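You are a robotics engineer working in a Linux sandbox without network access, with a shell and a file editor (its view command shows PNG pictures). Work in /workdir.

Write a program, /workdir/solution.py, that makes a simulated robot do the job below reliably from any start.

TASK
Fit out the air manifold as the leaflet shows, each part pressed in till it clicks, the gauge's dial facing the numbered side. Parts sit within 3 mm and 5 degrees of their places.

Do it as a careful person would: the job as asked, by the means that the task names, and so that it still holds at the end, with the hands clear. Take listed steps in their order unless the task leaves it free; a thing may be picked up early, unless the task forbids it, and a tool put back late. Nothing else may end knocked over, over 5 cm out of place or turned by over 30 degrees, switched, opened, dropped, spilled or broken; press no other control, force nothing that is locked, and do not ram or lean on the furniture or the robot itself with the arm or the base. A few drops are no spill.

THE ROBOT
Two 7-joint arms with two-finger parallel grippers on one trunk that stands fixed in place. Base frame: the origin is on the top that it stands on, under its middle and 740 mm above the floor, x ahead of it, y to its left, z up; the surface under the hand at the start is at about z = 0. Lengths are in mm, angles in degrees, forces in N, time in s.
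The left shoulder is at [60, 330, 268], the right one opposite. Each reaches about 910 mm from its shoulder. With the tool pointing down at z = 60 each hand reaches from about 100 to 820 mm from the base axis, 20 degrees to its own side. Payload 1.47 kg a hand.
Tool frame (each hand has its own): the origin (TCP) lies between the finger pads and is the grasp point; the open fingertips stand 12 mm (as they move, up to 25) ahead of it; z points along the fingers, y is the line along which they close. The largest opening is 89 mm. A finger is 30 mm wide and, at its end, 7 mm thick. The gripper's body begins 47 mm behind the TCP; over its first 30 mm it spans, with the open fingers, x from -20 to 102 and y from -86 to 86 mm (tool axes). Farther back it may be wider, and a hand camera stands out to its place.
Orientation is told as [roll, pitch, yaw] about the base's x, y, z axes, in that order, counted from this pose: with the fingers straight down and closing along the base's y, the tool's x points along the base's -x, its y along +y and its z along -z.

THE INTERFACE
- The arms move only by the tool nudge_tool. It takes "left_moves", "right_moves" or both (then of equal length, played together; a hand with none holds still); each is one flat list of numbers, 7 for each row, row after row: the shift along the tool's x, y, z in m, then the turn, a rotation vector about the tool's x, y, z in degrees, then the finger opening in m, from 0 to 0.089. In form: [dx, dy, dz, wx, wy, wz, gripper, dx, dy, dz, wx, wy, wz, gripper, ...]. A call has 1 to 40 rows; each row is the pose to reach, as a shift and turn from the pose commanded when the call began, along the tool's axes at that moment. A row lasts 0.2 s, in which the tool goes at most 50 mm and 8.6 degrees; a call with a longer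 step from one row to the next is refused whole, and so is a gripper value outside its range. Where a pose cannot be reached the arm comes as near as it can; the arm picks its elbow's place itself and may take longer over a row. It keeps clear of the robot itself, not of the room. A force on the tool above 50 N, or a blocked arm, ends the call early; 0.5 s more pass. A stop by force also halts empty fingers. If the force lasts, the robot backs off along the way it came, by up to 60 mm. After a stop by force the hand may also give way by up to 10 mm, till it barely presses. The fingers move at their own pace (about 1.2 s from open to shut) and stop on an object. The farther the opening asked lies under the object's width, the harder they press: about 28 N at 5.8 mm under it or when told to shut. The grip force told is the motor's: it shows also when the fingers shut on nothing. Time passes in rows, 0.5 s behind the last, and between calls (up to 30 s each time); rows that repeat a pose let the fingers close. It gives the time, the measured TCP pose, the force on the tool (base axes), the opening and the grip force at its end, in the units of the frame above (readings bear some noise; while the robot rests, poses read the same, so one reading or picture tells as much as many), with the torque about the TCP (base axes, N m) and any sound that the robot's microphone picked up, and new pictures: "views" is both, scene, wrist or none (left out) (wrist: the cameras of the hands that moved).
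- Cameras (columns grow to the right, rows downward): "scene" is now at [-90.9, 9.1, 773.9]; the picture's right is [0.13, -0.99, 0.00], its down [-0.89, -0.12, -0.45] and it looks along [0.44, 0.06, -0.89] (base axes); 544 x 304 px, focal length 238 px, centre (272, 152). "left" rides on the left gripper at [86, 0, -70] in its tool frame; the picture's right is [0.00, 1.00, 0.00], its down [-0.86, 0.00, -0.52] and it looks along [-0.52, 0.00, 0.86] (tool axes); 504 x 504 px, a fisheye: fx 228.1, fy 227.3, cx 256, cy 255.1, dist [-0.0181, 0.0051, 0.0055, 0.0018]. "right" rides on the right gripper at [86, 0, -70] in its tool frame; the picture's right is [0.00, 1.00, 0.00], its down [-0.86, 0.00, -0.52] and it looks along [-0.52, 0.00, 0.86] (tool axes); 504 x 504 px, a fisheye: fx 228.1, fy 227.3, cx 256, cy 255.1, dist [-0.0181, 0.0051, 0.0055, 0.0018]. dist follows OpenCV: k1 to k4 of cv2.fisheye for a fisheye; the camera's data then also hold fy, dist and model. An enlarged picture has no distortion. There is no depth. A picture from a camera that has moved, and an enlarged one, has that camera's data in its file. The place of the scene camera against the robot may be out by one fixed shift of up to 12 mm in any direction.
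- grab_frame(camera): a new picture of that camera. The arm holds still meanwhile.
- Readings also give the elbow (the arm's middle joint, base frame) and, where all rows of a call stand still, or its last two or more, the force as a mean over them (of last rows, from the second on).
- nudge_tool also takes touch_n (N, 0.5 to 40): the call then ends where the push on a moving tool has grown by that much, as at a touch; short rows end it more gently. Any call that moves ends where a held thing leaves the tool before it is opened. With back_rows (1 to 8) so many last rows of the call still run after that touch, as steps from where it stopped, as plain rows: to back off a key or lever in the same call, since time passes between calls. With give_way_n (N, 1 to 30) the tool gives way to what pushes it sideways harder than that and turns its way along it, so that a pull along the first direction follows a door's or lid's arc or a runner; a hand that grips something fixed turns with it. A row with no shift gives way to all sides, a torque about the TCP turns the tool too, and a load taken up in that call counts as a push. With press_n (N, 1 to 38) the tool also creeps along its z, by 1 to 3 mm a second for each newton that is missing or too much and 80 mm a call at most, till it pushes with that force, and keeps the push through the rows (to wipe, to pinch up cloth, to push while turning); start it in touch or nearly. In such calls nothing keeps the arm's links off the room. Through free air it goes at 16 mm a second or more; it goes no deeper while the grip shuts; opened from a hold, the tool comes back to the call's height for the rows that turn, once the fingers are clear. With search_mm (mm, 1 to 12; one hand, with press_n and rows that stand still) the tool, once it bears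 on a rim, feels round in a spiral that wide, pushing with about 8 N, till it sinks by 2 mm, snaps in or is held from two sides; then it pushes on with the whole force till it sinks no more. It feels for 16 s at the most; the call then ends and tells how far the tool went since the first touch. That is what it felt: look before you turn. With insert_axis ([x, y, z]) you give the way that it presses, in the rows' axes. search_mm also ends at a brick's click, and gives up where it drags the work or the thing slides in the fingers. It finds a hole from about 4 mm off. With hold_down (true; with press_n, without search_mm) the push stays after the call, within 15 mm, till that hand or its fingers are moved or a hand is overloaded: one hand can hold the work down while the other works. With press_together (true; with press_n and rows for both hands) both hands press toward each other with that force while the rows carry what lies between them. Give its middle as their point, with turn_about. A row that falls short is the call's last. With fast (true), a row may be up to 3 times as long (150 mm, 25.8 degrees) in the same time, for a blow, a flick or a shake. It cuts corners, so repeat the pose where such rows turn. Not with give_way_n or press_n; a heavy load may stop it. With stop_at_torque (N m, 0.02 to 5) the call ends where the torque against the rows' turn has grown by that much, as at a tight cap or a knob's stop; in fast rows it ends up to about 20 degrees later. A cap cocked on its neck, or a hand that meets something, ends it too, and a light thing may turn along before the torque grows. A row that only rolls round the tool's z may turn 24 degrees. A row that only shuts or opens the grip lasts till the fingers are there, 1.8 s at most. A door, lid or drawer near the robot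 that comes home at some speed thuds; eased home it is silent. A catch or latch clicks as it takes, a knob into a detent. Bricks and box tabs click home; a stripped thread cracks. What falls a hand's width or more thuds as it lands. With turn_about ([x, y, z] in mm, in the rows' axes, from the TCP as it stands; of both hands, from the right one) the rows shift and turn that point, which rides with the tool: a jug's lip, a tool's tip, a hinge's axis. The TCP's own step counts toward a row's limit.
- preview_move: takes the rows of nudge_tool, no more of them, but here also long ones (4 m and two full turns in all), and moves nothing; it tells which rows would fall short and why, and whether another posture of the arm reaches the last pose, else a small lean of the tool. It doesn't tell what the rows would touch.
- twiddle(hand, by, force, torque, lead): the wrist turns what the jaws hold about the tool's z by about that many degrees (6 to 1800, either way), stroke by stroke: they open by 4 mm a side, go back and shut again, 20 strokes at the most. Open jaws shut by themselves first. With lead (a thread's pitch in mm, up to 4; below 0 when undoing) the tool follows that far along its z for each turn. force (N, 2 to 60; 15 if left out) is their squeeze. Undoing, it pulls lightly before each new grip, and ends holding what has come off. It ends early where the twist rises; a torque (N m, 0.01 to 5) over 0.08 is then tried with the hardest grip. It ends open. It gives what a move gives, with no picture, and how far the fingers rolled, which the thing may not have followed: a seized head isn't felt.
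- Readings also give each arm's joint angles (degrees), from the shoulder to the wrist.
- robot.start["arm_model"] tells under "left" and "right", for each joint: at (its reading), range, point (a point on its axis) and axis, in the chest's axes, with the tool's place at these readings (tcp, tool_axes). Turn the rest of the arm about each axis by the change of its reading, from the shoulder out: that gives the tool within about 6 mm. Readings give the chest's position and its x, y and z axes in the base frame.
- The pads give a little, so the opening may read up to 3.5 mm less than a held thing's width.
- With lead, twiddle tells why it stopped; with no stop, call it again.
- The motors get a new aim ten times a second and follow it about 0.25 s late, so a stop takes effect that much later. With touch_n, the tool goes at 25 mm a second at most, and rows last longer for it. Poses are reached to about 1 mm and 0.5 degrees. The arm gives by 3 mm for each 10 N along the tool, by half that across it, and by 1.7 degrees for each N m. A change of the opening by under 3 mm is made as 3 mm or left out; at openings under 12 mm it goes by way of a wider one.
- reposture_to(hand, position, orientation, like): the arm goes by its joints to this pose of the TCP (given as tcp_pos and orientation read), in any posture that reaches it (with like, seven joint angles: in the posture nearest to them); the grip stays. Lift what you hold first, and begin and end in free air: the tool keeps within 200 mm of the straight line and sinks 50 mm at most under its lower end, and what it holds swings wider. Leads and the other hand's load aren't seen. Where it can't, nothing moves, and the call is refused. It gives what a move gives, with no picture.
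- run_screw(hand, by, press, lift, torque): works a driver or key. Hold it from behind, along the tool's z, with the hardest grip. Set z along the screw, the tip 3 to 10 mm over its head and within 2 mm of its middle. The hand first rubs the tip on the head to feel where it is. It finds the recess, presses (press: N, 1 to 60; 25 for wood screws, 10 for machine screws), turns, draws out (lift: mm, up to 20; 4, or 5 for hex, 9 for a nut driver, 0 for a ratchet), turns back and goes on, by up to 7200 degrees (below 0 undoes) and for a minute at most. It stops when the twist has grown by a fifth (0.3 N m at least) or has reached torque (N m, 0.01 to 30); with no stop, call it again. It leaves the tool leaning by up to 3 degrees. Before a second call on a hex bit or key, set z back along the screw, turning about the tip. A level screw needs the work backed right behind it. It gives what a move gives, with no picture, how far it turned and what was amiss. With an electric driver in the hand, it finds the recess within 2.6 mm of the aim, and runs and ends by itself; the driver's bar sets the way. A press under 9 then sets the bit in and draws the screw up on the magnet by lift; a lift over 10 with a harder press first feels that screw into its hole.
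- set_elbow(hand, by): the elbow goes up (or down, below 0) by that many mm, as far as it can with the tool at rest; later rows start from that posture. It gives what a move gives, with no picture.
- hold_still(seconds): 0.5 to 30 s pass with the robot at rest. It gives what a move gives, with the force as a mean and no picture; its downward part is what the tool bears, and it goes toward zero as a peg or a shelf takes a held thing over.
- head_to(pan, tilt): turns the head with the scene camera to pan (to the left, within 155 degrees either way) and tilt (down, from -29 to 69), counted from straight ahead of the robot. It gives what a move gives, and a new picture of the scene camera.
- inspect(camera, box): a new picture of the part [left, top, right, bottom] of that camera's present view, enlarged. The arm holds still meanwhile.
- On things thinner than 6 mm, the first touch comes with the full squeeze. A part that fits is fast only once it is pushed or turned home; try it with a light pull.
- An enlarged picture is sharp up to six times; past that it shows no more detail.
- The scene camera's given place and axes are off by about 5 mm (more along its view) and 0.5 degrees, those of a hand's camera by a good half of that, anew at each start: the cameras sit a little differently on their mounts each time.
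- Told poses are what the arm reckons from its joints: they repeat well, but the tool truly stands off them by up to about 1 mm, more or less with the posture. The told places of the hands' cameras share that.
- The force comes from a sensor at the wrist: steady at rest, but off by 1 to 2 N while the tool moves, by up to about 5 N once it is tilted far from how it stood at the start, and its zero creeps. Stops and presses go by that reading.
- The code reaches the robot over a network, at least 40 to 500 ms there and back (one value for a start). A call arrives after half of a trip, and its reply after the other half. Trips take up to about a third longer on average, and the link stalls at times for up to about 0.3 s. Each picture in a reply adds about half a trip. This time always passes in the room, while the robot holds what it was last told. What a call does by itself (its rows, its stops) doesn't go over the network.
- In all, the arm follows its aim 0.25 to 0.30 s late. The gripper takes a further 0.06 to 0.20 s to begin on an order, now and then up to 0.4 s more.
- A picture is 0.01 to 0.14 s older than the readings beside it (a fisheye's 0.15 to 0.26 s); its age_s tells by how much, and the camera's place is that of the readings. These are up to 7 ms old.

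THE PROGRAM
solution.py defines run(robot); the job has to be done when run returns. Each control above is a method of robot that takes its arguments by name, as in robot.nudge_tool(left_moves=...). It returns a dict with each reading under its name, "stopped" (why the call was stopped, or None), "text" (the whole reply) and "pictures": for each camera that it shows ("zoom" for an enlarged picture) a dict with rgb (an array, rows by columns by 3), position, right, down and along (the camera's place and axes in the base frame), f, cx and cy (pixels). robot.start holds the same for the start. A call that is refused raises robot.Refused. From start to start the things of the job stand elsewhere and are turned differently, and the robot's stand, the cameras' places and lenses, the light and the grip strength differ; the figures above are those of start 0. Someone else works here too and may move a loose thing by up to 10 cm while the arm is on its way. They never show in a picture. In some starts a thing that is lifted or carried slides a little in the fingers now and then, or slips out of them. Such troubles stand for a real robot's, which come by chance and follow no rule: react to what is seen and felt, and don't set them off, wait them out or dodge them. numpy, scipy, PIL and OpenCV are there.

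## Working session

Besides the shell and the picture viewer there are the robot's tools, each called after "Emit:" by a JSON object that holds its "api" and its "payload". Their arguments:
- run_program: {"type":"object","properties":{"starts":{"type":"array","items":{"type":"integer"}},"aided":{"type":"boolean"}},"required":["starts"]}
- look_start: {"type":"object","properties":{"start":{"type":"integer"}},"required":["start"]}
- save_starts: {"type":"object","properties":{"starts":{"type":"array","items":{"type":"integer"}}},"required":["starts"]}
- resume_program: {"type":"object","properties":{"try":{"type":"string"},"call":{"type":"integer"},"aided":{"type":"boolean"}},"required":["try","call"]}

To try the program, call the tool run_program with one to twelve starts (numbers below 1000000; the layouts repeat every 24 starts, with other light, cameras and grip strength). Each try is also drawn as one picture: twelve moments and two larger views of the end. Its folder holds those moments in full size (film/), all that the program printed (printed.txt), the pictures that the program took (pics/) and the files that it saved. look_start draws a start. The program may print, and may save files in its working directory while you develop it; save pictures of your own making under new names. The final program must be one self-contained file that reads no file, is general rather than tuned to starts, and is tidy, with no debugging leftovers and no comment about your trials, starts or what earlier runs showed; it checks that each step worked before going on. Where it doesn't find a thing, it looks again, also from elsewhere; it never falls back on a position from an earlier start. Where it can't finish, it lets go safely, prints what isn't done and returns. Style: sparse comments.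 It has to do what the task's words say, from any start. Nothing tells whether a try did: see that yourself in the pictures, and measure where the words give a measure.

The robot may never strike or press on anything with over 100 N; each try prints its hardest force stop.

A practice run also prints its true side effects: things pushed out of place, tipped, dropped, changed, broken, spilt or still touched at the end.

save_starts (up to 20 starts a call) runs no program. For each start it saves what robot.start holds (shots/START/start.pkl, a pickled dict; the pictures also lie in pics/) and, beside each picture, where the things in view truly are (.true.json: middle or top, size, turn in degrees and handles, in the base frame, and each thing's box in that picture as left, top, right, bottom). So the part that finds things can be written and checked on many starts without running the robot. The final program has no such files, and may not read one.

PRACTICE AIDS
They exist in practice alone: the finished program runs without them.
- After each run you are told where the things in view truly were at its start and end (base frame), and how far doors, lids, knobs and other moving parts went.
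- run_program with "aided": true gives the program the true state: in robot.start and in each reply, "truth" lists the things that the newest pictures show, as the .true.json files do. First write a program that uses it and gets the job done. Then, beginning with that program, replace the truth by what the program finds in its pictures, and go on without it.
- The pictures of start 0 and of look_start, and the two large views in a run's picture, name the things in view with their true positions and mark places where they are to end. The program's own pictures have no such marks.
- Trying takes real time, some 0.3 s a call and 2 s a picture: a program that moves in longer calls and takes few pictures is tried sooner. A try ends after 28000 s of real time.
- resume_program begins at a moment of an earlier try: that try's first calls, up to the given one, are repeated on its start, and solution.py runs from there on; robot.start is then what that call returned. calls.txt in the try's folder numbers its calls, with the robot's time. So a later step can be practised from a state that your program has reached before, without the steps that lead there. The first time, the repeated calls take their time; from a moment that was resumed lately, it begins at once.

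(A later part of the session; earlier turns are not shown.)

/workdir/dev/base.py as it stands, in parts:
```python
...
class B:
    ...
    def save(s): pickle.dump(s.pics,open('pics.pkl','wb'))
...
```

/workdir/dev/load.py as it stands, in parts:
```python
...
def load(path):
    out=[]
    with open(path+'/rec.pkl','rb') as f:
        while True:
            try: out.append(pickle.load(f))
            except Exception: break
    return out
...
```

View /workdir/runs/047_start46/film.png

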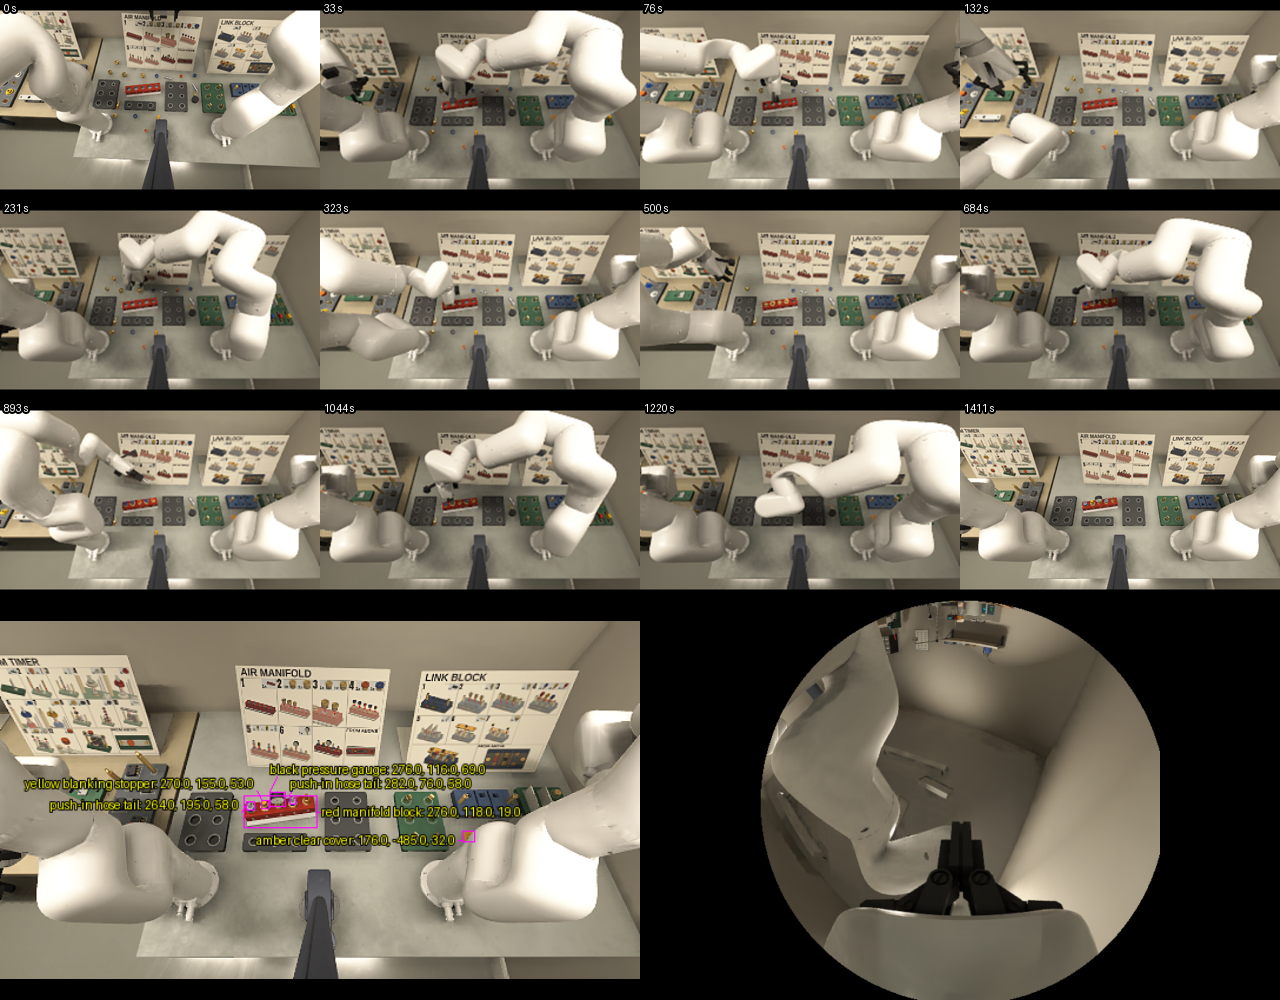

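View /tmp/b.png

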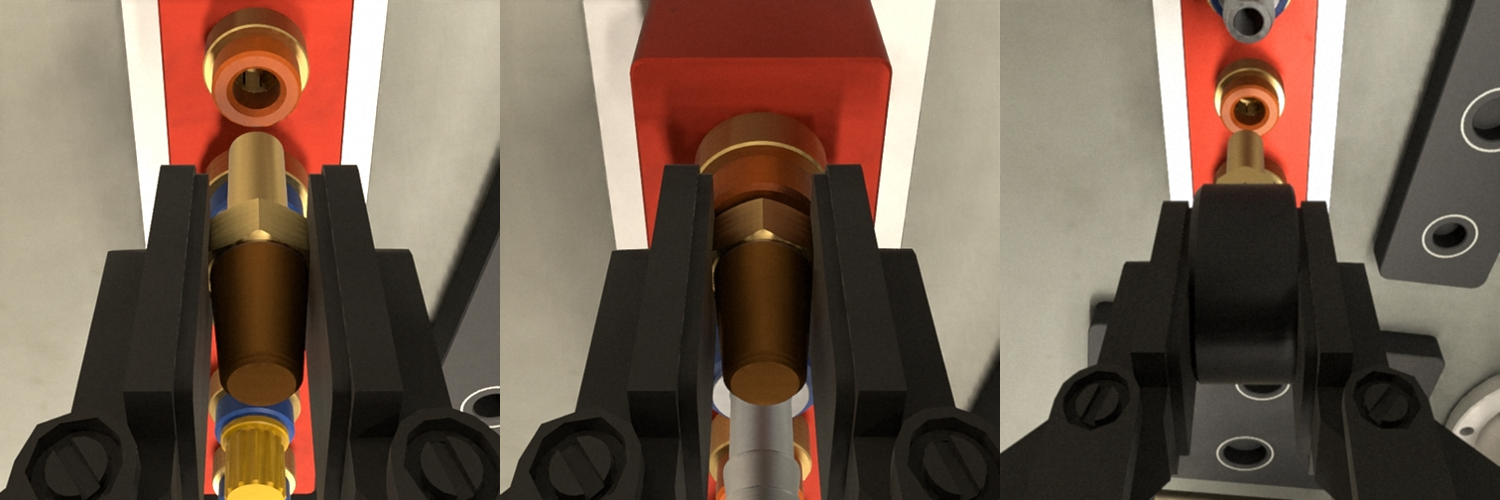

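Emit:
{"api": "run_program", "payload": {"starts": [43,49,50,51,52,53]}}

```text
start 43: the program ran to its end; ended at 1446 s after 882 calls; force stops 0; side effects: none; picture: runs/048_start43/film.png
truly, at the start (base frame, mm): red manifold block middle [326.0, 190.0, 19.0], turned -91.0 degrees; large brass cartridge middle [105.0, 147.0, 12.0], turned 14.0 degrees; blue release collet middle [421.0, 239.0, 9.0], turned -16.0 degrees; large brass cartridge middle [163.0, 197.0, 12.0], turned -32.0 degrees; blue release collet middle [429.0, 88.0, 9.0], turned -125.0 degrees; small brass cartridge middle [57.0, 249.0, 12.0], turned 61.0 degrees; orange release collet middle [227.0, 71.0, 9.0], turned -107.0 degrees; large brass cartridge middle [93.0, 404.0, 12.0], turned -13.0 degrees; blue release collet middle [428.0, 2.0, 9.0], turned -153.0 degrees; small brass cartridge middle [167.0, 262.0, 12.0], turned -23.0 degrees; orange release collet middle [169.0, 100.0, 9.0], turned -35.0 degrees; push-in hose tail middle [414.0, 180.0, 9.0], turned -63.0 degrees; push-in hose tail middle [378.0, -120.0, 9.0], turned -111.0 degrees; yellow blanking stopper middle [449.0, -172.0, 10.0], turned 31.0 degrees; sintered bronze silencer middle [429.0, 354.0, 8.0], turned 167.0 degrees; black pressure gauge middle [147.0, -12.0, 10.0], turned -17.0 degrees
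truly, at the end (base frame, mm): red manifold block middle [326.0, 190.0, 19.0], turned -91.0 degrees; large brass cartridge middle [325.0, 147.0, 36.0], turned -16.0 degrees; blue release collet middle [326.0, 267.0, 47.0], turned -92.0 degrees; large brass cartridge middle [326.0, 227.0, 36.0], turned -123.0 degrees; blue release collet middle [325.0, 147.0, 47.0], turned 174.0 degrees; small brass cartridge middle [325.0, 107.0, 36.0], turned -131.0 degrees; orange release collet middle [325.0, 107.0, 47.0], turned -107.0 degrees; large brass cartridge middle [326.0, 267.0, 36.0], turned 3.0 degrees; blue release collet middle [326.0, 227.0, 47.0], turned 131.0 degrees; small brass cartridge middle [325.0, 187.0, 36.0], turned -99.0 degrees; orange release collet middle [326.0, 187.0, 47.0], turned -126.0 degrees; push-in hose tail middle [325.0, 147.0, 58.0], turned 169.0 degrees; push-in hose tail middle [326.0, 267.0, 58.0], turned -36.0 degrees; yellow blanking stopper middle [326.0, 227.0, 53.0], turned 22.0 degrees; sintered bronze silencer middle [325.0, 107.0, 57.0], turned 89.0 degrees; black pressure gauge middle [325.0, 187.0, 69.0], turned -90.0 degrees

start 49: the program ran to its end; ended at 1365 s after 768 calls; force stops 0; side effects: none; picture: runs/048_start49/film.png
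truly, at the start (base frame, mm): red manifold block middle [325.0, 178.0, 19.0], turned -90.0 degrees; large brass cartridge middle [477.0, 445.0, 12.0], turned 17.0 degrees; blue release collet middle [164.0, 2.0, 9.0], turned -53.0 degrees; large brass cartridge middle [404.0, 426.0, 12.0], turned -116.0 degrees; blue release collet middle [165.0, 328.0, 9.0], turned -14.0 degrees; small brass cartridge middle [225.0, 471.0, 12.0], turned -132.0 degrees; orange release collet middle [134.0, 148.0, 9.0], turned 142.0 degrees; large brass cartridge middle [113.0, 417.0, 12.0], turned 132.0 degrees; blue release collet middle [134.0, 243.0, 9.0], turned 78.0 degrees; small brass cartridge middle [248.0, 296.0, 12.0], turned 35.0 degrees; orange release collet middle [412.0, 128.0, 9.0], turned -59.0 degrees; push-in hose tail middle [395.0, 77.0, 9.0], turned -134.0 degrees; push-in hose tail middle [404.0, 267.0, 9.0], turned -157.0 degrees; yellow blanking stopper middle [271.0, -121.0, 10.0], turned 153.0 degrees; sintered bronze silencer middle [354.0, 347.0, 29.0], turned 160.0 degrees; black pressure gauge middle [423.0, 178.0, 10.0], turned -162.0 degrees
truly, at the end (base frame, mm): red manifold block middle [324.0, 175.0, 19.0], turned -90.0 degrees; large brass cartridge middle [325.0, 253.0, 36.0], turned 19.0 degrees; blue release collet middle [324.0, 133.0, 47.0], turned -97.0 degrees; large brass cartridge middle [325.0, 213.0, 36.0], turned 154.0 degrees; blue release collet middle [325.0, 213.0, 47.0], turned -13.0 degrees; small brass cartridge middle [324.0, 93.0, 36.0], turned -132.0 degrees; orange release collet middle [324.0, 93.0, 47.0], turned 97.0 degrees; large brass cartridge middle [324.0, 133.0, 36.0], turned -94.0 degrees; blue release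 collet middle [325.0, 253.0, 47.0], turned -99.0 degrees; small brass cartridge middle [324.0, 173.0, 36.0], turned 37.0 degrees; orange release collet middle [324.0, 173.0, 47.0], turned -29.0 degrees; push-in hose tail middle [324.0, 133.0, 58.0], turned 166.0 degrees; push-in hose tail middle [325.0, 253.0, 58.0], turned 168.0 degrees; yellow blanking stopper middle [325.0, 213.0, 53.0], turned 0.0 degrees; sintered bronze silencer middle [324.0, 93.0, 57.0], turned 150.0 degrees; black pressure gauge middle [324.0, 173.0, 69.0], turned -90.0 degrees

start 50: the program ran to its end; ended at 1476 s after 725 calls; force stops 0; side effects: none; picture: runs/048_start50/film.png
truly, at the start (base frame, mm): red manifold block middle [335.0, 144.0, 19.0], turned -89.0 degrees; large brass cartridge middle [149.0, 167.0, 12.0], turned 129.0 degrees; blue release collet middle [163.0, 114.0, 9.0], turned 135.0 degrees; large brass cartridge middle [287.0, 416.0, 12.0], turned -67.0 degrees; small brass cartridge middle [116.0, 262.0, 12.0], turned -77.0 degrees; orange release collet middle [405.0, 237.0, 9.0], turned 165.0 degrees; large brass cartridge middle [460.0, 351.0, 12.0], turned 141.0 degrees; blue release collet middle [417.0, 23.0, 9.0], turned -56.0 degrees; small brass cartridge middle [409.0, 79.0, 12.0], turned 155.0 degrees; orange release collet middle [198.0, -199.0, 9.0], turned 59.0 degrees; push-in hose tail middle [122.0, -55.0, 9.0], turned 24.0 degrees; push-in hose tail middle [143.0, -112.0, 9.0], turned -134.0 degrees; yellow blanking stopper middle [152.0, -192.0, 10.0], turned 70.0 degrees; sintered bronze silencer middle [179.0, 269.0, 8.0], turned 35.0 degrees; black pressure gauge middle [392.0, -59.0, 37.0], turned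 42.0 degrees; air manifold leaflet middle [577.0, 72.0, 133.0], turned -84.0 degrees
truly, at the end (base frame, mm): red manifold block middle [334.0, 144.0, 19.0], turned -89.0 degrees; large brass cartridge middle [333.0, 221.0, 36.0], turned 55.0 degrees; blue release collet middle [333.0, 221.0, 47.0], turned 93.0 degrees; large brass cartridge middle [335.0, 101.0, 36.0], turned -66.0 degrees; blue release collet middle [335.0, 101.0, 47.0], turned 109.0 degrees; small brass cartridge middle [336.0, 61.0, 36.0], turned -78.0 degrees; orange release collet middle [335.0, 62.0, 47.0], turned 107.0 degrees; large brass cartridge middle [333.0, 181.0, 36.0], turned 52.0 degrees; blue release collet middle [333.0, 181.0, 47.0], turned -69.0 degrees; small brass cartridge middle [334.0, 141.0, 36.0], turned -144.0 degrees; orange release collet middle [334.0, 141.0, 47.0], turned 150.0 degrees; push-in hose tail middle [333.0, 221.0, 58.0], turned 172.0 degrees; push-in hose tail middle [335.0, 101.0, 58.0], turned 169.0 degrees; sintered bronze silencer middle [336.0, 61.0, 57.0], turned -174.0 degrees; black pressure gauge middle [334.0, 141.0, 69.0], turned -90.0 degrees; amber clear cover middle [226.0, -485.0, 32.0], turned -90.0 degrees

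start 51: the program ran to its end; ended at 1573 s after 769 calls; force stops 0; side effects: none; picture: runs/048_start51/film.png
truly, at the start (base frame, mm): red manifold block middle [340.0, 59.0, 19.0], turned 84.0 degrees; large brass cartridge middle [447.0, 306.0, 12.0], turned -146.0 degrees; blue release collet middle [438.0, 251.0, 9.0], turned 123.0 degrees; large brass cartridge middle [124.0, 130.0, 12.0], turned 87.0 degrees; blue release collet middle [236.0, 156.0, 10.0], turned 130.0 degrees; small brass cartridge middle [61.0, 248.0, 12.0], turned -117.0 degrees; orange release collet middle [329.0, 376.0, 9.0], turned 162.0 degrees; large brass cartridge middle [222.0, 360.0, 12.0], turned 87.0 degrees; blue release collet middle [233.0, -246.0, 9.0], turned -51.0 degrees; small brass cartridge middle [468.0, 88.0, 12.0], turned 85.0 degrees; orange release collet middle [144.0, 53.0, 9.0], turned 105.0 degrees; push-in hose tail middle [108.0, -171.0, 9.0], turned -56.0 degrees; push-in hose tail middle [421.0, -58.0, 9.0], turned 153.0 degrees; yellow blanking stopper middle [106.0, -20.0, 10.0], turned 100.0 degrees; sintered bronze silencer middle [160.0, 235.0, 8.0], turned 63.0 degrees; black pressure gauge middle [310.0, -230.0, 10.0], turned -116.0 degrees
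truly, at the end (base frame, mm): red manifold block middle [336.0, 59.0, 19.0], turned 82.0 degrees; large brass cartridge middle [326.0, -18.0, 36.0], turned 146.0 degrees; blue release collet middle [331.0, 21.0, 47.0], turned 176.0 degrees; large brass cartridge middle [341.0, 101.0, 36.0], turned 3.0 degrees; blue release collet middle [341.0, 101.0, 47.0], turned -176.0 degrees; small brass cartridge middle [347.0, 140.0, 36.0], turned -18.0 degrees; orange release collet middle [347.0, 140.0, 47.0], turned 154.0 degrees; large brass cartridge middle [331.0, 21.0, 36.0], turned -100.0 degrees; blue release collet middle [326.0, -18.0, 47.0], turned 46.0 degrees; small brass cartridge middle [336.0, 61.0, 36.0], turned 167.0 degrees; orange release collet middle [336.0, 61.0, 47.0], turned 99.0 degrees; push-in hose tail middle [341.0, 101.0, 58.0], turned 161.0 degrees; push-in hose tail middle [326.0, -18.0, 58.0], turned 161.0 degrees; yellow blanking stopper middle [331.0, 21.0, 53.0], turned -7.0 degrees; sintered bronze silencer middle [347.0, 140.0, 57.0], turned 84.0 degrees; black pressure gauge middle [336.0, 61.0, 69.0], turned 82.0 degrees

start 52: the program ran to its end; ended at 1386 s after 776 calls; force stops 0; side effects: none; picture: runs/048_start52/film.png
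truly, at the start (base frame, mm): red manifold block middle [321.0, 67.0, 19.0], turned -92.0 degrees; large brass cartridge middle [237.0, 372.0, 12.0], turned -33.0 degrees; blue release collet middle [403.0, 43.0, 9.0], turned -59.0 degrees; large brass cartridge middle [499.0, 323.0, 12.0], turned 149.0 degrees; blue release collet middle [88.0, 0.0, 9.0], turned -135.0 degrees; small brass cartridge middle [45.0, 138.0, 12.0], turned 142.0 degrees; orange release collet middle [166.0, -2.0, 9.0], turned 89.0 degrees; large brass cartridge middle [404.0, 119.0, 12.0], turned -169.0 degrees; blue release collet middle [105.0, -133.0, 9.0], turned 44.0 degrees; small brass cartridge middle [195.0, 197.0, 12.0], turned 70.0 degrees; orange release collet middle [414.0, -88.0, 9.0], turned -42.0 degrees; push-in hose tail middle [373.0, -232.0, 9.0], turned 100.0 degrees; push-in hose tail middle [102.0, 64.0, 9.0], turned 106.0 degrees; yellow blanking stopper middle [103.0, -211.0, 10.0], turned -128.0 degrees; sintered bronze silencer middle [411.0, 276.0, 8.0], turned 142.0 degrees; black pressure gauge middle [419.0, -169.0, 10.0], turned -47.0 degrees
truly, at the end (base frame, mm): red manifold block middle [319.0, 66.0, 19.0], turned -93.0 degrees; large brass cartridge middle [317.0, 24.0, 36.0], turned -37.0 degrees; blue release collet middle [317.0, 24.0, 47.0], turned 30.0 degrees; large brass cartridge middle [323.0, 144.0, 36.0], turned 85.0 degrees; blue release collet middle [321.0, 104.0, 47.0], turned 14.0 degrees; small brass cartridge middle [319.0, 64.0, 36.0], turned 48.0 degrees; orange release collet middle [315.0, -16.0, 47.0], turned 90.0 degrees; large brass cartridge middle [321.0, 104.0, 36.0], turned 158.0 degrees; blue release collet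 middle [323.0, 144.0, 47.0], turned 115.0 degrees; small brass cartridge middle [315.0, -16.0, 36.0], turned 67.0 degrees; orange release collet middle [319.0, 64.0, 47.0], turned 46.0 degrees; push-in hose tail middle [317.0, 24.0, 58.0], turned 165.0 degrees; push-in hose tail middle [323.0, 144.0, 58.0], turned -170.0 degrees; yellow blanking stopper middle [321.0, 104.0, 53.0], turned -93.0 degrees; sintered bronze silencer middle [315.0, -16.0, 57.0], turned 88.0 degrees; black pressure gauge middle [319.0, 64.0, 69.0], turned -92.0 degrees

start 53: the program ran to its end; ended at 1241 s after 736 calls; force stops 0; side effects: none; picture: runs/048_start53/film.png
truly, at the start (base frame, mm): red manifold block middle [384.0, 78.0, 19.0], turned -77.0 degrees; large brass cartridge middle [371.0, 358.0, 12.0], turned 128.0 degrees; blue release collet middle [178.0, 19.0, 9.0], turned 11.0 degrees; large brass cartridge middle [291.0, 81.0, 12.0], turned -14.0 degrees; blue release collet middle [149.0, 147.0, 9.0], turned 24.0 degrees; small brass cartridge middle [499.0, 315.0, 12.0], turned 179.0 degrees; orange release collet middle [158.0, -30.0, 9.0], turned 135.0 degrees; large brass cartridge middle [13.0, 144.0, 12.0], turned -50.0 degrees; blue release collet middle [427.0, -163.0, 9.0], turned -145.0 degrees; small brass cartridge middle [452.0, 297.0, 12.0], turned -146.0 degrees; orange release collet middle [290.0, 14.0, 9.0], turned 34.0 degrees; push-in hose tail middle [88.0, 105.0, 9.0], turned 73.0 degrees; push-in hose tail middle [90.0, -66.0, 9.0], turned 11.0 degrees; yellow blanking stopper middle [78.0, -196.0, 10.0], turned 8.0 degrees; sintered bronze silencer middle [252.0, 369.0, 8.0], turned -104.0 degrees; black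 pressure gauge middle [401.0, -64.0, 10.0], turned -168.0 degrees
truly, at the end (base frame, mm): red manifold block middle [385.0, 78.0, 19.0], turned -77.0 degrees; large brass cartridge middle [394.0, 37.0, 36.0], turned 110.0 degrees; blue release collet middle [376.0, 115.0, 47.0], turned 114.0 degrees; large brass cartridge middle [376.0, 115.0, 36.0], turned -76.0 degrees; blue release collet middle [394.0, 37.0, 47.0], turned -9.0 degrees; small brass cartridge middle [403.0, -2.0, 36.0], turned 132.0 degrees; orange release collet middle [385.0, 76.0, 47.0], turned -153.0 degrees; large brass cartridge middle [367.0, 154.0, 36.0], turned -98.0 degrees; blue release collet middle [367.0, 154.0, 47.0], turned -176.0 degrees; small brass cartridge middle [385.0, 76.0, 36.0], turned -179.0 degrees; orange release collet middle [403.0, -2.0, 47.0], turned 34.0 degrees; push-in hose tail middle [367.0, 154.0, 58.0], turned 171.0 degrees; push-in hose tail middle [394.0, 37.0, 58.0], turned -179.0 degrees; yellow blanking stopper middle [376.0, 115.0, 53.0], turned -166.0 degrees; sintered bronze silencer middle [403.0, -2.0, 57.0], turned 176.0 degrees; black pressure gauge middle [385.0, 76.0, 69.0], turned -77.0 degrees
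```

```bash
cd /workdir; for r in runs/048_*; do echo "$r: $(cat $r/printed.txt)"; done; tail -5 runs/048_start50/calls.txt | cut -c1-200; python3 - <<'EOF'
import glob
from PIL import Image
fs=sorted(glob.glob('/workdir/runs/048_start50/pics/*_zoom.png'),key=lambda f:int(f.split('/')[-1].split('_')[0]))
W=Image.new('RGB',(1500,1000))
for i,f in enumerate([fs[-10],fs[-9],fs[-2]]): W.paste(Image.open(f).resize((500,500)),(i*500,0))
f=sorted(glob.glob('/workdir/runs/048_start50/film/*'))[-1]; im=Image.open(f); print(im.size)
w,h=im.size
W.paste(im.crop((int(w*.3),int(h*.36),int(w*.55),int(h*.6))).resize((900,500),Image.BICUBIC),(0,500))
W.save('/tmp/b.png')
EOF
```

```text
runs/048_start43: 
runs/048_start49: 
runs/048_start50: 
runs/048_start51: 
runs/048_start52: 
runs/048_start53: 
713 1467.5 s nudge_tool
714 1469.7 s reposture_to
715 1471.8 s reposture_to
716 1473.8 s reposture_to
717 1475.5 s reposture_to
(640, 400)
```

View /tmp/b.png

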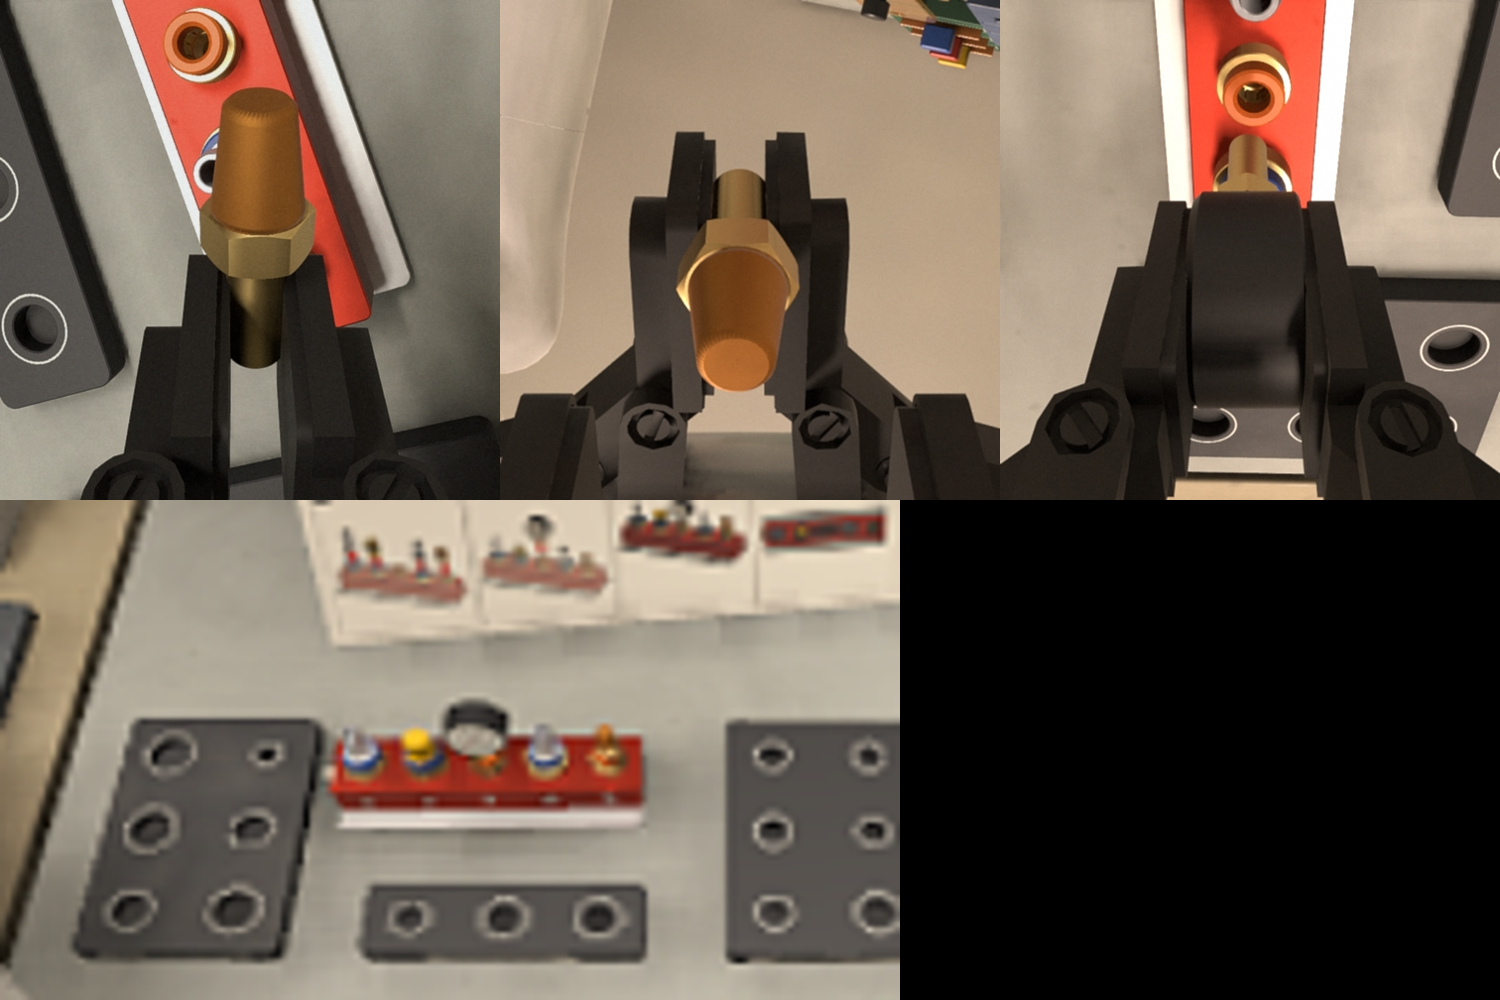

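Emit:
{"api": "run_program", "payload": {"starts": [54,55,56,57,58,59,44,45]}}

```text
start 54: the program ran to its end; ended at 1466 s after 742 calls; force stops 0; side effects: none; picture: runs/049_start54/film.png
truly, at the start (base frame, mm): red manifold block middle [322.0, 289.0, 19.0], turned -92.0 degrees; large brass cartridge middle [135.0, 560.0, 12.0], turned 36.0 degrees; blue release collet middle [420.0, 241.0, 9.0], turned 126.0 degrees; large brass cartridge middle [336.0, 569.0, 12.0], turned -50.0 degrees; small brass cartridge middle [419.0, 446.0, 12.0], turned 151.0 degrees; orange release collet middle [419.0, 123.0, 9.0], turned -28.0 degrees; large brass cartridge middle [433.0, 549.0, 12.0], turned 30.0 degrees; blue release collet middle [135.0, 151.0, 9.0], turned -123.0 degrees; small brass cartridge middle [405.0, 498.0, 12.0], turned -128.0 degrees; orange release collet middle [164.0, 267.0, 9.0], turned -8.0 degrees; push-in hose tail middle [74.0, 193.0, 9.0], turned 23.0 degrees; push-in hose tail middle [402.0, 348.0, 9.0], turned 166.0 degrees; yellow blanking stopper middle [291.0, 153.0, 10.0], turned -16.0 degrees; sintered bronze silencer middle [60.0, 478.0, 8.0], turned -72.0 degrees; black pressure gauge middle [435.0, 22.0, 10.0], turned -166.0 degrees; black kit board middle [292.0, 70.0, 8.0], turned -90.0 degrees
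truly, at the end (base frame, mm): red manifold block middle [322.0, 288.0, 19.0], turned -92.0 degrees; large brass cartridge middle [320.0, 245.0, 36.0], turned 35.0 degrees; blue release collet middle [324.0, 325.0, 47.0], turned -175.0 degrees; large brass cartridge middle [324.0, 325.0, 36.0], turned -52.0 degrees; blue release collet middle [320.0, 245.0, 47.0], turned -48.0 degrees; small brass cartridge middle [319.0, 205.0, 36.0], turned 149.0 degrees; orange release collet middle [319.0, 205.0, 47.0], turned -29.0 degrees; large brass cartridge middle [325.0, 365.0, 36.0], turned -18.0 degrees; blue release collet middle [325.0, 365.0, 47.0], turned 9.0 degrees; small brass cartridge middle [322.0, 285.0, 36.0], turned 139.0 degrees; orange release collet middle [322.0, 285.0, 47.0], turned 41.0 degrees; push-in hose tail middle [320.0, 245.0, 58.0], turned 121.0 degrees; push-in hose tail middle [325.0, 365.0, 58.0], turned 167.0 degrees; yellow blanking stopper middle [324.0, 325.0, 53.0], turned 179.0 degrees; sintered bronze silencer middle [319.0, 205.0, 57.0], turned 175.0 degrees; black pressure gauge middle [322.0, 285.0, 69.0], turned -92.0 degrees

start 55: the program ran to its end; ended at 1895 s after 1013 calls; force stops 0; side effects: none; picture: runs/049_start55/film.png
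truly, at the start (base frame, mm): red manifold block middle [311.0, 73.0, 19.0], turned -92.0 degrees; large brass cartridge middle [158.0, 244.0, 12.0], turned -4.0 degrees; blue release collet middle [415.0, 163.0, 9.0], turned -65.0 degrees; large brass cartridge middle [289.0, 373.0, 12.0], turned 7.0 degrees; blue release collet middle [420.0, 236.0, 9.0], turned -5.0 degrees; small brass cartridge middle [92.0, 114.0, 12.0], turned -129.0 degrees; orange release collet middle [155.0, 182.0, 9.0], turned 150.0 degrees; large brass cartridge middle [96.0, 207.0, 12.0], turned 62.0 degrees; blue release collet middle [221.0, -241.0, 9.0], turned 6.0 degrees; small brass cartridge middle [499.0, 346.0, 12.0], turned 132.0 degrees; push-in hose tail middle [314.0, -233.0, 9.0], turned -25.0 degrees; push-in hose tail middle [148.0, 58.0, 9.0], turned -145.0 degrees; yellow blanking stopper middle [141.0, -18.0, 10.0], turned 80.0 degrees; sintered bronze silencer middle [396.0, 84.0, 8.0], turned 84.0 degrees; black pressure gauge middle [414.0, 18.0, 10.0], turned -98.0 degrees; air manifold leaflet middle [584.0, 64.0, 133.0], turned -94.0 degrees
truly, at the end (base frame, mm): red manifold block middle [311.0, 73.0, 19.0], turned -92.0 degrees; large brass cartridge middle [313.0, 150.0, 36.0], turned -82.0 degrees; blue release collet middle [312.0, 110.0, 47.0], turned 14.0 degrees; large brass cartridge middle [312.0, 110.0, 36.0], turned -25.0 degrees; blue release collet middle [310.0, 30.0, 47.0], turned -52.0 degrees; small brass cartridge middle [308.0, -10.0, 36.0], turned -160.0 degrees; orange release collet middle [311.0, 70.0, 47.0], turned 38.0 degrees; large brass cartridge middle [310.0, 30.0, 36.0], turned -90.0 degrees; small brass cartridge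 middle [311.0, 70.0, 36.0], turned 69.0 degrees; push-in hose tail middle [310.0, 30.0, 58.0], turned 162.0 degrees; yellow blanking stopper middle [312.0, 110.0, 53.0], turned 178.0 degrees; sintered bronze silencer middle [399.0, 82.0, 8.0], turned 106.0 degrees; black pressure gauge middle [414.0, 18.0, 10.0], turned -98.0 degrees; amber clear cover middle [226.0, -535.0, 32.0], turned -90.0 degrees; black plunger switch middle [220.0, 543.0, 23.0], turned -91.0 degrees; knurled thumb nut middle [220.0, 477.0, 23.0], turned -129.0 degrees
Stopped: the silencer is not between the fingers.
Not done: the silencer in port 5.
Not done: the gauge in port 3.

start 56: the program ran to its end; ended at 1363 s after 745 calls; force stops 0; side effects: none; picture: runs/049_start56/film.png
truly, at the start (base frame, mm): red manifold block middle [316.0, 81.0, 19.0], turned -91.0 degrees; large brass cartridge middle [162.0, 8.0, 12.0], turned -18.0 degrees; blue release collet middle [124.0, -69.0, 9.0], turned 161.0 degrees; large brass cartridge middle [86.0, 162.0, 12.0], turned -127.0 degrees; blue release collet middle [152.0, 184.0, 9.0], turned 108.0 degrees; small brass cartridge middle [436.0, 287.0, 12.0], turned 16.0 degrees; orange release collet middle [117.0, 73.0, 9.0], turned 107.0 degrees; large brass cartridge middle [414.0, 27.0, 12.0], turned -153.0 degrees; blue release collet middle [425.0, -48.0, 9.0], turned 115.0 degrees; small brass cartridge middle [155.0, 124.0, 12.0], turned -168.0 degrees; orange release collet middle [435.0, -151.0, 9.0], turned -79.0 degrees; push-in hose tail middle [143.0, -240.0, 9.0], turned 156.0 degrees; push-in hose tail middle [266.0, -218.0, 9.0], turned 79.0 degrees; yellow blanking stopper middle [411.0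, 141.0, 10.0], turned -121.0 degrees; sintered bronze silencer middle [148.0, 252.0, 8.0], turned 18.0 degrees; black pressure gauge middle [166.0, -102.0, 10.0], turned 161.0 degrees
truly, at the end (base frame, mm): red manifold block middle [315.0, 79.0, 19.0], turned -91.0 degrees; large brass cartridge middle [314.0, 37.0, 36.0], turned 52.0 degrees; blue release collet middle [314.0, 37.0, 47.0], turned 55.0 degrees; large brass cartridge middle [316.0, 117.0, 36.0], turned 80.0 degrees; blue release collet middle [317.0, 157.0, 47.0], turned 31.0 degrees; small brass cartridge middle [315.0, 77.0, 36.0], turned -31.0 degrees; orange release collet middle [313.0, -3.0, 47.0], turned 76.0 degrees; large brass cartridge middle [317.0, 157.0, 36.0], turned 142.0 degrees; blue release collet middle [316.0, 117.0, 47.0], turned 25.0 degrees; small brass cartridge middle [313.0, -3.0, 36.0], turned -64.0 degrees; orange release collet middle [315.0, 77.0, 47.0], turned -141.0 degrees; push-in hose tail middle [314.0, 37.0, 58.0], turned 167.0 degrees; push-in hose tail middle [317.0, 157.0, 58.0], turned 166.0 degrees; yellow blanking stopper middle [316.0, 117.0, 53.0], turned -180.0 degrees; sintered bronze silencer middle [313.0, -3.0, 57.0], turned 178.0 degrees; black pressure gauge middle [315.0, 77.0, 69.0], turned -91.0 degrees

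start 57: the program ran to its end; ended at 1514 s after 767 calls; force stops 0; side effects: none; picture: runs/049_start57/film.png
truly, at the start (base frame, mm): red manifold block middle [315.0, 74.0, 19.0], turned -84.0 degrees; large brass cartridge middle [486.0, 346.0, 12.0], turned 125.0 degrees; blue release collet middle [402.0, 62.0, 9.0], turned -128.0 degrees; large brass cartridge middle [84.0, 130.0, 12.0], turned -100.0 degrees; blue release collet middle [408.0, -232.0, 9.0], turned 82.0 degrees; small brass cartridge middle [108.0, 52.0, 12.0], turned -178.0 degrees; orange release collet middle [149.0, 235.0, 9.0], turned 113.0 degrees; large brass cartridge middle [445.0, 137.0, 12.0], turned 180.0 degrees; blue release collet middle [154.0, 40.0, 9.0], turned 58.0 degrees; small brass cartridge middle [131.0, 108.0, 12.0], turned -128.0 degrees; orange release collet middle [430.0, -72.0, 9.0], turned 174.0 degrees; push-in hose tail middle [99.0, -55.0, 9.0], turned 46.0 degrees; push-in hose tail middle [498.0, -178.0, 9.0], turned 50.0 degrees; yellow blanking stopper middle [166.0, -126.0, 10.0], turned -105.0 degrees; sintered bronze silencer middle [426.0, 252.0, 8.0], turned 174.0 degrees; black pressure gauge middle [221.0, -209.0, 10.0], turned 71.0 degrees
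truly, at the end (base frame, mm): red manifold block middle [313.0, 73.0, 19.0], turned -85.0 degrees; large brass cartridge middle [307.0, 151.0, 36.0], turned 115.0 degrees; blue release collet middle [317.0, 31.0, 47.0], turned -153.0 degrees; large brass cartridge middle [317.0, 31.0, 36.0], turned -171.0 degrees; blue release collet middle [310.0, 111.0, 47.0], turned 102.0 degrees; small brass cartridge middle [320.0, -9.0, 36.0], turned 97.0 degrees; orange release collet middle [320.0, -9.0, 47.0], turned 42.0 degrees; large brass cartridge middle [310.0, 111.0, 36.0], turned -101.0 degrees; blue release collet middle [307.0, 151.0, 47.0], turned -12.0 degrees; small brass cartridge middle [314.0, 71.0, 36.0], turned -169.0 degrees; orange release collet middle [314.0, 71.0, 47.0], turned -167.0 degrees; push-in hose tail middle [307.0, 151.0, 58.0], turned 174.0 degrees; push-in hose tail middle [317.0, 31.0, 58.0], turned 173.0 degrees; yellow blanking stopper middle [310.0, 111.0, 53.0], turned -175.0 degrees; sintered bronze silencer middle [320.0, -9.0, 57.0], turned 94.0 degrees; black pressure gauge middle [314.0, 71.0, 69.0], turned -85.0 degrees

start 58: the program ran to its end; ended at 1515 s after 821 calls; force stops 0; side effects: none; picture: runs/049_start58/film.png
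truly, at the start (base frame, mm): red manifold block middle [310.0, 79.0, 19.0], turned -92.0 degrees; large brass cartridge middle [121.0, 255.0, 12.0], turned -60.0 degrees; blue release collet middle [105.0, 57.0, 9.0], turned 93.0 degrees; large brass cartridge middle [409.0, 12.0, 12.0], turned 176.0 degrees; blue release collet middle [330.0, -238.0, 9.0], turned -33.0 degrees; small brass cartridge middle [489.0, 314.0, 12.0], turned -154.0 degrees; orange release collet middle [414.0, 199.0, 9.0], turned 17.0 degrees; large brass cartridge middle [129.0, 111.0, 12.0], turned 104.0 degrees; blue release collet middle [139.0, -75.0, 9.0], turned 26.0 degrees; small brass cartridge middle [419.0, 296.0, 12.0], turned 179.0 degrees; orange release collet middle [162.0, -1.0, 9.0], turned 136.0 degrees; push-in hose tail middle [406.0, 115.0, 9.0], turned 74.0 degrees; push-in hose tail middle [411.0, -93.0, 9.0], turned 117.0 degrees; yellow blanking stopper middle [112.0, -158.0, 10.0], turned 151.0 degrees; sintered bronze silencer middle [218.0, 199.0, 8.0], turned 79.0 degrees; black pressure gauge middle [36.0, -116.0, 10.0], turned -35.0 degrees
truly, at the end (base frame, mm): red manifold block middle [310.0, 78.0, 19.0], turned -92.0 degrees; large brass cartridge middle [313.0, 155.0, 36.0], turned -77.0 degrees; blue release collet middle [311.0, 115.0, 47.0], turned 106.0 degrees; large brass cartridge middle [308.0, 36.0, 36.0], turned 142.0 degrees; blue release collet middle [308.0, 36.0, 47.0], turned -130.0 degrees; small brass cartridge middle [306.0, -4.0, 36.0], turned 56.0 degrees; orange release collet middle [310.0, 76.0, 47.0], turned -16.0 degrees; large brass cartridge middle [311.0, 115.0, 36.0], turned -153.0 degrees; blue release collet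 middle [313.0, 155.0, 47.0], turned -124.0 degrees; small brass cartridge middle [310.0, 76.0, 36.0], turned -125.0 degrees; orange release collet middle [306.0, -4.0, 47.0], turned 103.0 degrees; push-in hose tail middle [308.0, 36.0, 58.0], turned 166.0 degrees; push-in hose tail middle [313.0, 155.0, 58.0], turned -170.0 degrees; yellow blanking stopper middle [311.0, 115.0, 53.0], turned 177.0 degrees; sintered bronze silencer middle [306.0, -4.0, 57.0], turned 87.0 degrees; black pressure gauge middle [310.0, 76.0, 69.0], turned -92.0 degrees

start 59: the program ran to its end; ended at 1598 s after 786 calls; force stops 0; side effects: none; picture: runs/049_start59/film.png
truly, at the start (base frame, mm): red manifold block middle [320.0, 384.0, 19.0], turned -88.0 degrees; large brass cartridge middle [143.0, 626.0, 12.0], turned -138.0 degrees; blue release collet middle [72.0, 429.0, 9.0], turned 42.0 degrees; large brass cartridge middle [170.0, 573.0, 12.0], turned -171.0 degrees; blue release collet middle [124.0, 106.0, 9.0], turned -113.0 degrees; small brass cartridge middle [429.0, 563.0, 12.0], turned 18.0 degrees; orange release collet middle [451.0, 227.0, 9.0], turned 44.0 degrees; large brass cartridge middle [446.0, 380.0, 12.0], turned -110.0 degrees; blue release collet middle [176.0, 107.0, 9.0], turned -47.0 degrees; small brass cartridge middle [448.0, 617.0, 12.0], turned 57.0 degrees; orange release collet middle [131.0, 410.0, 9.0], turned 55.0 degrees; push-in hose tail middle [363.0, 260.0, 9.0], turned 64.0 degrees; push-in hose tail middle [404.0, 437.0, 9.0], turned -95.0 degrees; yellow blanking stopper middle [166.0, 198.0, 10.0], turned -105.0 degrees; sintered bronze silencer middle [400.0, 337.0, 8.0], turned 2.0 degrees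; black pressure gauge middle [96.0, 191.0, 10.0], turned -30.0 degrees
truly, at the end (base frame, mm): red manifold block middle [320.0, 384.0, 19.0], turned -88.0 degrees; large brass cartridge middle [321.0, 342.0, 36.0], turned 115.0 degrees; blue release collet middle [321.0, 342.0, 47.0], turned 43.0 degrees; large brass cartridge middle [318.0, 462.0, 36.0], turned 131.0 degrees; blue release collet middle [318.0, 462.0, 47.0], turned 70.0 degrees; small brass cartridge middle [320.0, 382.0, 36.0], turned -24.0 degrees; orange release collet middle [320.0, 382.0, 47.0], turned 31.0 degrees; large brass cartridge middle [319.0, 422.0, 36.0], turned -154.0 degrees; blue release collet middle [319.0, 422.0, 47.0], turned 30.0 degrees; small brass cartridge middle [322.0, 302.0, 36.0], turned -2.0 degrees; orange release collet middle [322.0, 302.0, 47.0], turned 55.0 degrees; push-in hose tail middle [321.0, 342.0, 58.0], turned 170.0 degrees; push-in hose tail middle [318.0, 462.0, 58.0], turned 169.0 degrees; yellow blanking stopper middle [319.0, 422.0, 53.0], turned -178.0 degrees; sintered bronze silencer middle [322.0, 302.0, 57.0], turned 91.0 degrees; black pressure gauge middle [320.0, 382.0, 69.0], turned -89.0 degrees

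start 44: the program ran to its end; ended at 1687 s after 851 calls; force stops 0; side effects: none; picture: runs/049_start44/film.png
truly, at the start (base frame, mm): red manifold block middle [320.0, 373.0, 19.0], turned -92.0 degrees; large brass cartridge middle [400.0, 499.0, 12.0], turned -7.0 degrees; blue release collet middle [419.0, 391.0, 9.0], turned -5.0 degrees; large brass cartridge middle [468.0, 664.0, 12.0], turned -112.0 degrees; blue release collet middle [152.0, 420.0, 9.0], turned 109.0 degrees; small brass cartridge middle [31.0, 585.0, 12.0], turned -10.0 degrees; orange release collet middle [145.0, 594.0, 9.0], turned -171.0 degrees; large brass cartridge middle [392.0, 286.0, 12.0], turned 9.0 degrees; blue release collet middle [63.0, 114.0, 9.0], turned 60.0 degrees; small brass cartridge middle [421.0, 230.0, 12.0], turned 125.0 degrees; orange release collet middle [382.0, 81.0, 9.0], turned 137.0 degrees; push-in hose tail middle [426.0, 115.0, 9.0], turned 46.0 degrees; push-in hose tail middle [157.0, 266.0, 9.0], turned 5.0 degrees; yellow blanking stopper middle [254.0, 78.0, 10.0], turned -175.0 degrees; sintered bronze silencer middle [116.0, 529.0, 8.0], turned -115.0 degrees; black pressure gauge middle [114.0, 174.0, 37.0], turned 24.0 degrees
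truly, at the end (base frame, mm): red manifold block middle [318.0, 373.0, 19.0], turned -91.0 degrees; large brass cartridge middle [319.0, 450.0, 36.0], turned -69.0 degrees; blue release collet middle [319.0, 450.0, 47.0], turned -52.0 degrees; large brass cartridge middle [318.0, 330.0, 36.0], turned -125.0 degrees; blue release collet middle [319.0, 410.0, 47.0], turned 169.0 degrees; small brass cartridge middle [318.0, 290.0, 36.0], turned -160.0 degrees; orange release collet middle [318.0, 290.0, 47.0], turned 143.0 degrees; large brass cartridge middle [319.0, 410.0, 36.0], turned 112.0 degrees; blue release collet middle [318.0, 330.0, 47.0], turned -166.0 degrees; small brass cartridge middle [318.0, 370.0, 36.0], turned 109.0 degrees; orange release collet middle [318.0, 370.0, 47.0], turned -134.0 degrees; push-in hose tail middle [318.0, 330.0, 58.0], turned -170.0 degrees; push-in hose tail middle [319.0, 450.0, 58.0], turned 167.0 degrees; yellow blanking stopper middle [319.0, 410.0, 53.0], turned 179.0 degrees; sintered bronze silencer middle [318.0, 290.0, 57.0], turned 162.0 degrees; black pressure gauge middle [318.0, 370.0, 69.0], turned -91.0 degrees

start 45: the program ran to its end; ended at 1518 s after 906 calls; force stops 0; side effects: none; picture: runs/049_start45/film.png
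truly, at the start (base frame, mm): red manifold block middle [325.0, 178.0, 19.0], turned -90.0 degrees; large brass cartridge middle [400.0, 270.0, 12.0], turned -54.0 degrees; blue release collet middle [260.0, 104.0, 9.0], turned 21.0 degrees; large brass cartridge middle [101.0, 163.0, 12.0], turned 61.0 degrees; blue release collet middle [540.0, -24.0, 9.0], turned 90.0 degrees; small brass cartridge middle [129.0, 240.0, 12.0], turned 127.0 degrees; orange release collet middle [411.0, 208.0, 9.0], turned 157.0 degrees; large brass cartridge middle [416.0, 324.0, 12.0], turned 74.0 degrees; blue release collet middle [421.0, 35.0, 9.0], turned 176.0 degrees; small brass cartridge middle [402.0, 91.0, 12.0], turned -115.0 degrees; orange release collet middle [256.0, -133.0, 9.0], turned -129.0 degrees; push-in hose tail middle [460.0, -20.0, 9.0], turned -48.0 degrees; push-in hose tail middle [113.0, 12.0, 9.0], turned 32.0 degrees; yellow blanking stopper middle [133.0, 80.0, 10.0], turned -124.0 degrees; sintered bronze silencer middle [424.0, 393.0, 8.0], turned -162.0 degrees; black pressure gauge middle [356.0, -121.0, 10.0], turned -69.0 degrees
truly, at the end (base frame, mm): red manifold block middle [325.0, 178.0, 19.0], turned -90.0 degrees; large brass cartridge middle [325.0, 135.0, 36.0], turned -159.0 degrees; blue release collet middle [325.0, 215.0, 47.0], turned 111.0 degrees; large brass cartridge middle [325.0, 255.0, 36.0], turned -30.0 degrees; blue release collet middle [325.0, 135.0, 47.0], turned 89.0 degrees; small brass cartridge middle [325.0, 95.0, 36.0], turned 143.0 degrees; orange release collet middle [325.0, 175.0, 47.0], turned 129.0 degrees; large brass cartridge middle [325.0, 215.0, 36.0], turned 149.0 degrees; blue release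 collet middle [325.0, 255.0, 47.0], turned -154.0 degrees; small brass cartridge middle [325.0, 175.0, 36.0], turned -38.0 degrees; orange release collet middle [325.0, 95.0, 47.0], turned -52.0 degrees; push-in hose tail middle [325.0, 255.0, 58.0], turned 12.0 degrees; push-in hose tail middle [325.0, 135.0, 58.0], turned 167.0 degrees; yellow blanking stopper middle [325.0, 215.0, 53.0], turned -180.0 degrees; sintered bronze silencer middle [325.0, 95.0, 57.0], turned 90.0 degrees; black pressure gauge middle [325.0, 175.0, 69.0], turned -90.0 degrees
```

```bash
cd /workdir; ls runs/049_start55/pics/*_zoom.png | wc -l; python3 - <<'EOF'
import glob,json
from PIL import Image, ImageDraw
fs=sorted(glob.glob('/workdir/runs/049_start55/pics/*_zoom.png'),key=lambda f:int(f.split('/')[-1].split('_')[0]))
n=len(fs); sel=list(range(n-68,n-50))+list(range(n-6,n)); S=250
W=Image.new('RGB',(1500,1000)); d=ImageDraw.Draw(W)
for i,k in enumerate(sel):
    W.paste(Image.open(fs[k]).resize((S,S)),(i%6*S,i//6*S)); j=json.load(open(fs[k][:-3]+'json'))
    d.text((i%6*S+3,i//6*S+3),f"{k} #{fs[k].split('/')[-1][:-9]} {[round(v) for v in j['position']]}",fill=(255,0,255))
W.save('/tmp/b.png')
EOF
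grep -n "silencer" runs/034_start31/log.txt runs/031_start7/log.txt | cut -c1-200 | tail -20
```

```text
172
runs/034_start31/log.txt:319:== silencer 5 1677 1304.9 693
runs/034_start31/log.txt:320:examine silencer [('silen', array([396.1,  84.5,   8.6]), 0.69, 0.65, 90)] TRUE[-0.1 -0.5 -0.6] 90
runs/034_start31/log.txt:326:   take silencer 10 9.6 [1.2 0.1 0.4]
runs/034_start31/log.txt:327:in hand silencer [-1.2  0.1  1.8] [-0.  -0.1  0.4] 0.65 [39 30 39 10 40 41 37 35 17  8 27]
runs/034_start31/log.txt:329:in hand silencer [-0.9 -0.3  0.3] [ 0.  -0.2 -0.4] 0.51 [28 27 14 26 28 26 27 21 28 16 16]
runs/034_start31/log.txt:334:   take silencer 16.5 18.5 [-0.9 -1.2  0.4]
runs/034_start31/log.txt:337:in hand silencer [-2.8  0.1  0.6] [ 0.2  0.  -0. ] 0.64 [37 32 34 17 36 35 13  7 15 21 17]
runs/034_start31/log.txt:340:in hand silencer [ 0.2 -0.   0.1] [0.2 0.1 0. ] 0.58 [37 37 27 30 37 37 17 14  3 14 11]
runs/034_start31/log.txt:346:HOME silencer 5 True 0.5 [-2.4 -3.1]
runs/031_start7/log.txt:354:== silencer 5 1733 1174.5 672
runs/031_start7/log.txt:355:examine silencer [('silen', array([394.8,  84.4,   8.6]), 0.66, 0.65, 89)] TRUE[ 1.2 -0.4 -0.6] 90
runs/031_start7/log.txt:361:   take silencer 10 9.6 [ 0.  -0.3  0. ]
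runs/031_start7/log.txt:362:in hand silencer [-0.9 -0.   2.5] [ 0.   0.1 -0.4] 0.62 [34 23 37  8 38 38 37 35 37 25 24]
runs/031_start7/log.txt:364:in hand silencer [ 0.2  0.1 -0.5] [-0.  -0.1  0. ] 0.57 [35 36 19  6 36 34 35 35 26 18 25]
runs/031_start7/log.txt:369:   take silencer 16.5 18.3 [ 1.6 -0.1 -0.6]
runs/031_start7/log.txt:371:in hand silencer [-1.   0.3  0. ] [0.1 0.1 0. ] 0.62 [34 38 23 36 38 38 16  7 19 22  8]
runs/031_start7/log.txt:374:in hand silencer [ 0.1 -0.   0. ] [0.  0.1 0. ] 0.62 [41 41 18 35 41 41 20  7 15  6  5]
runs/031_start7/log.txt:378:HOME silencer 5 True 0.6 [-2.4  2.5]
```

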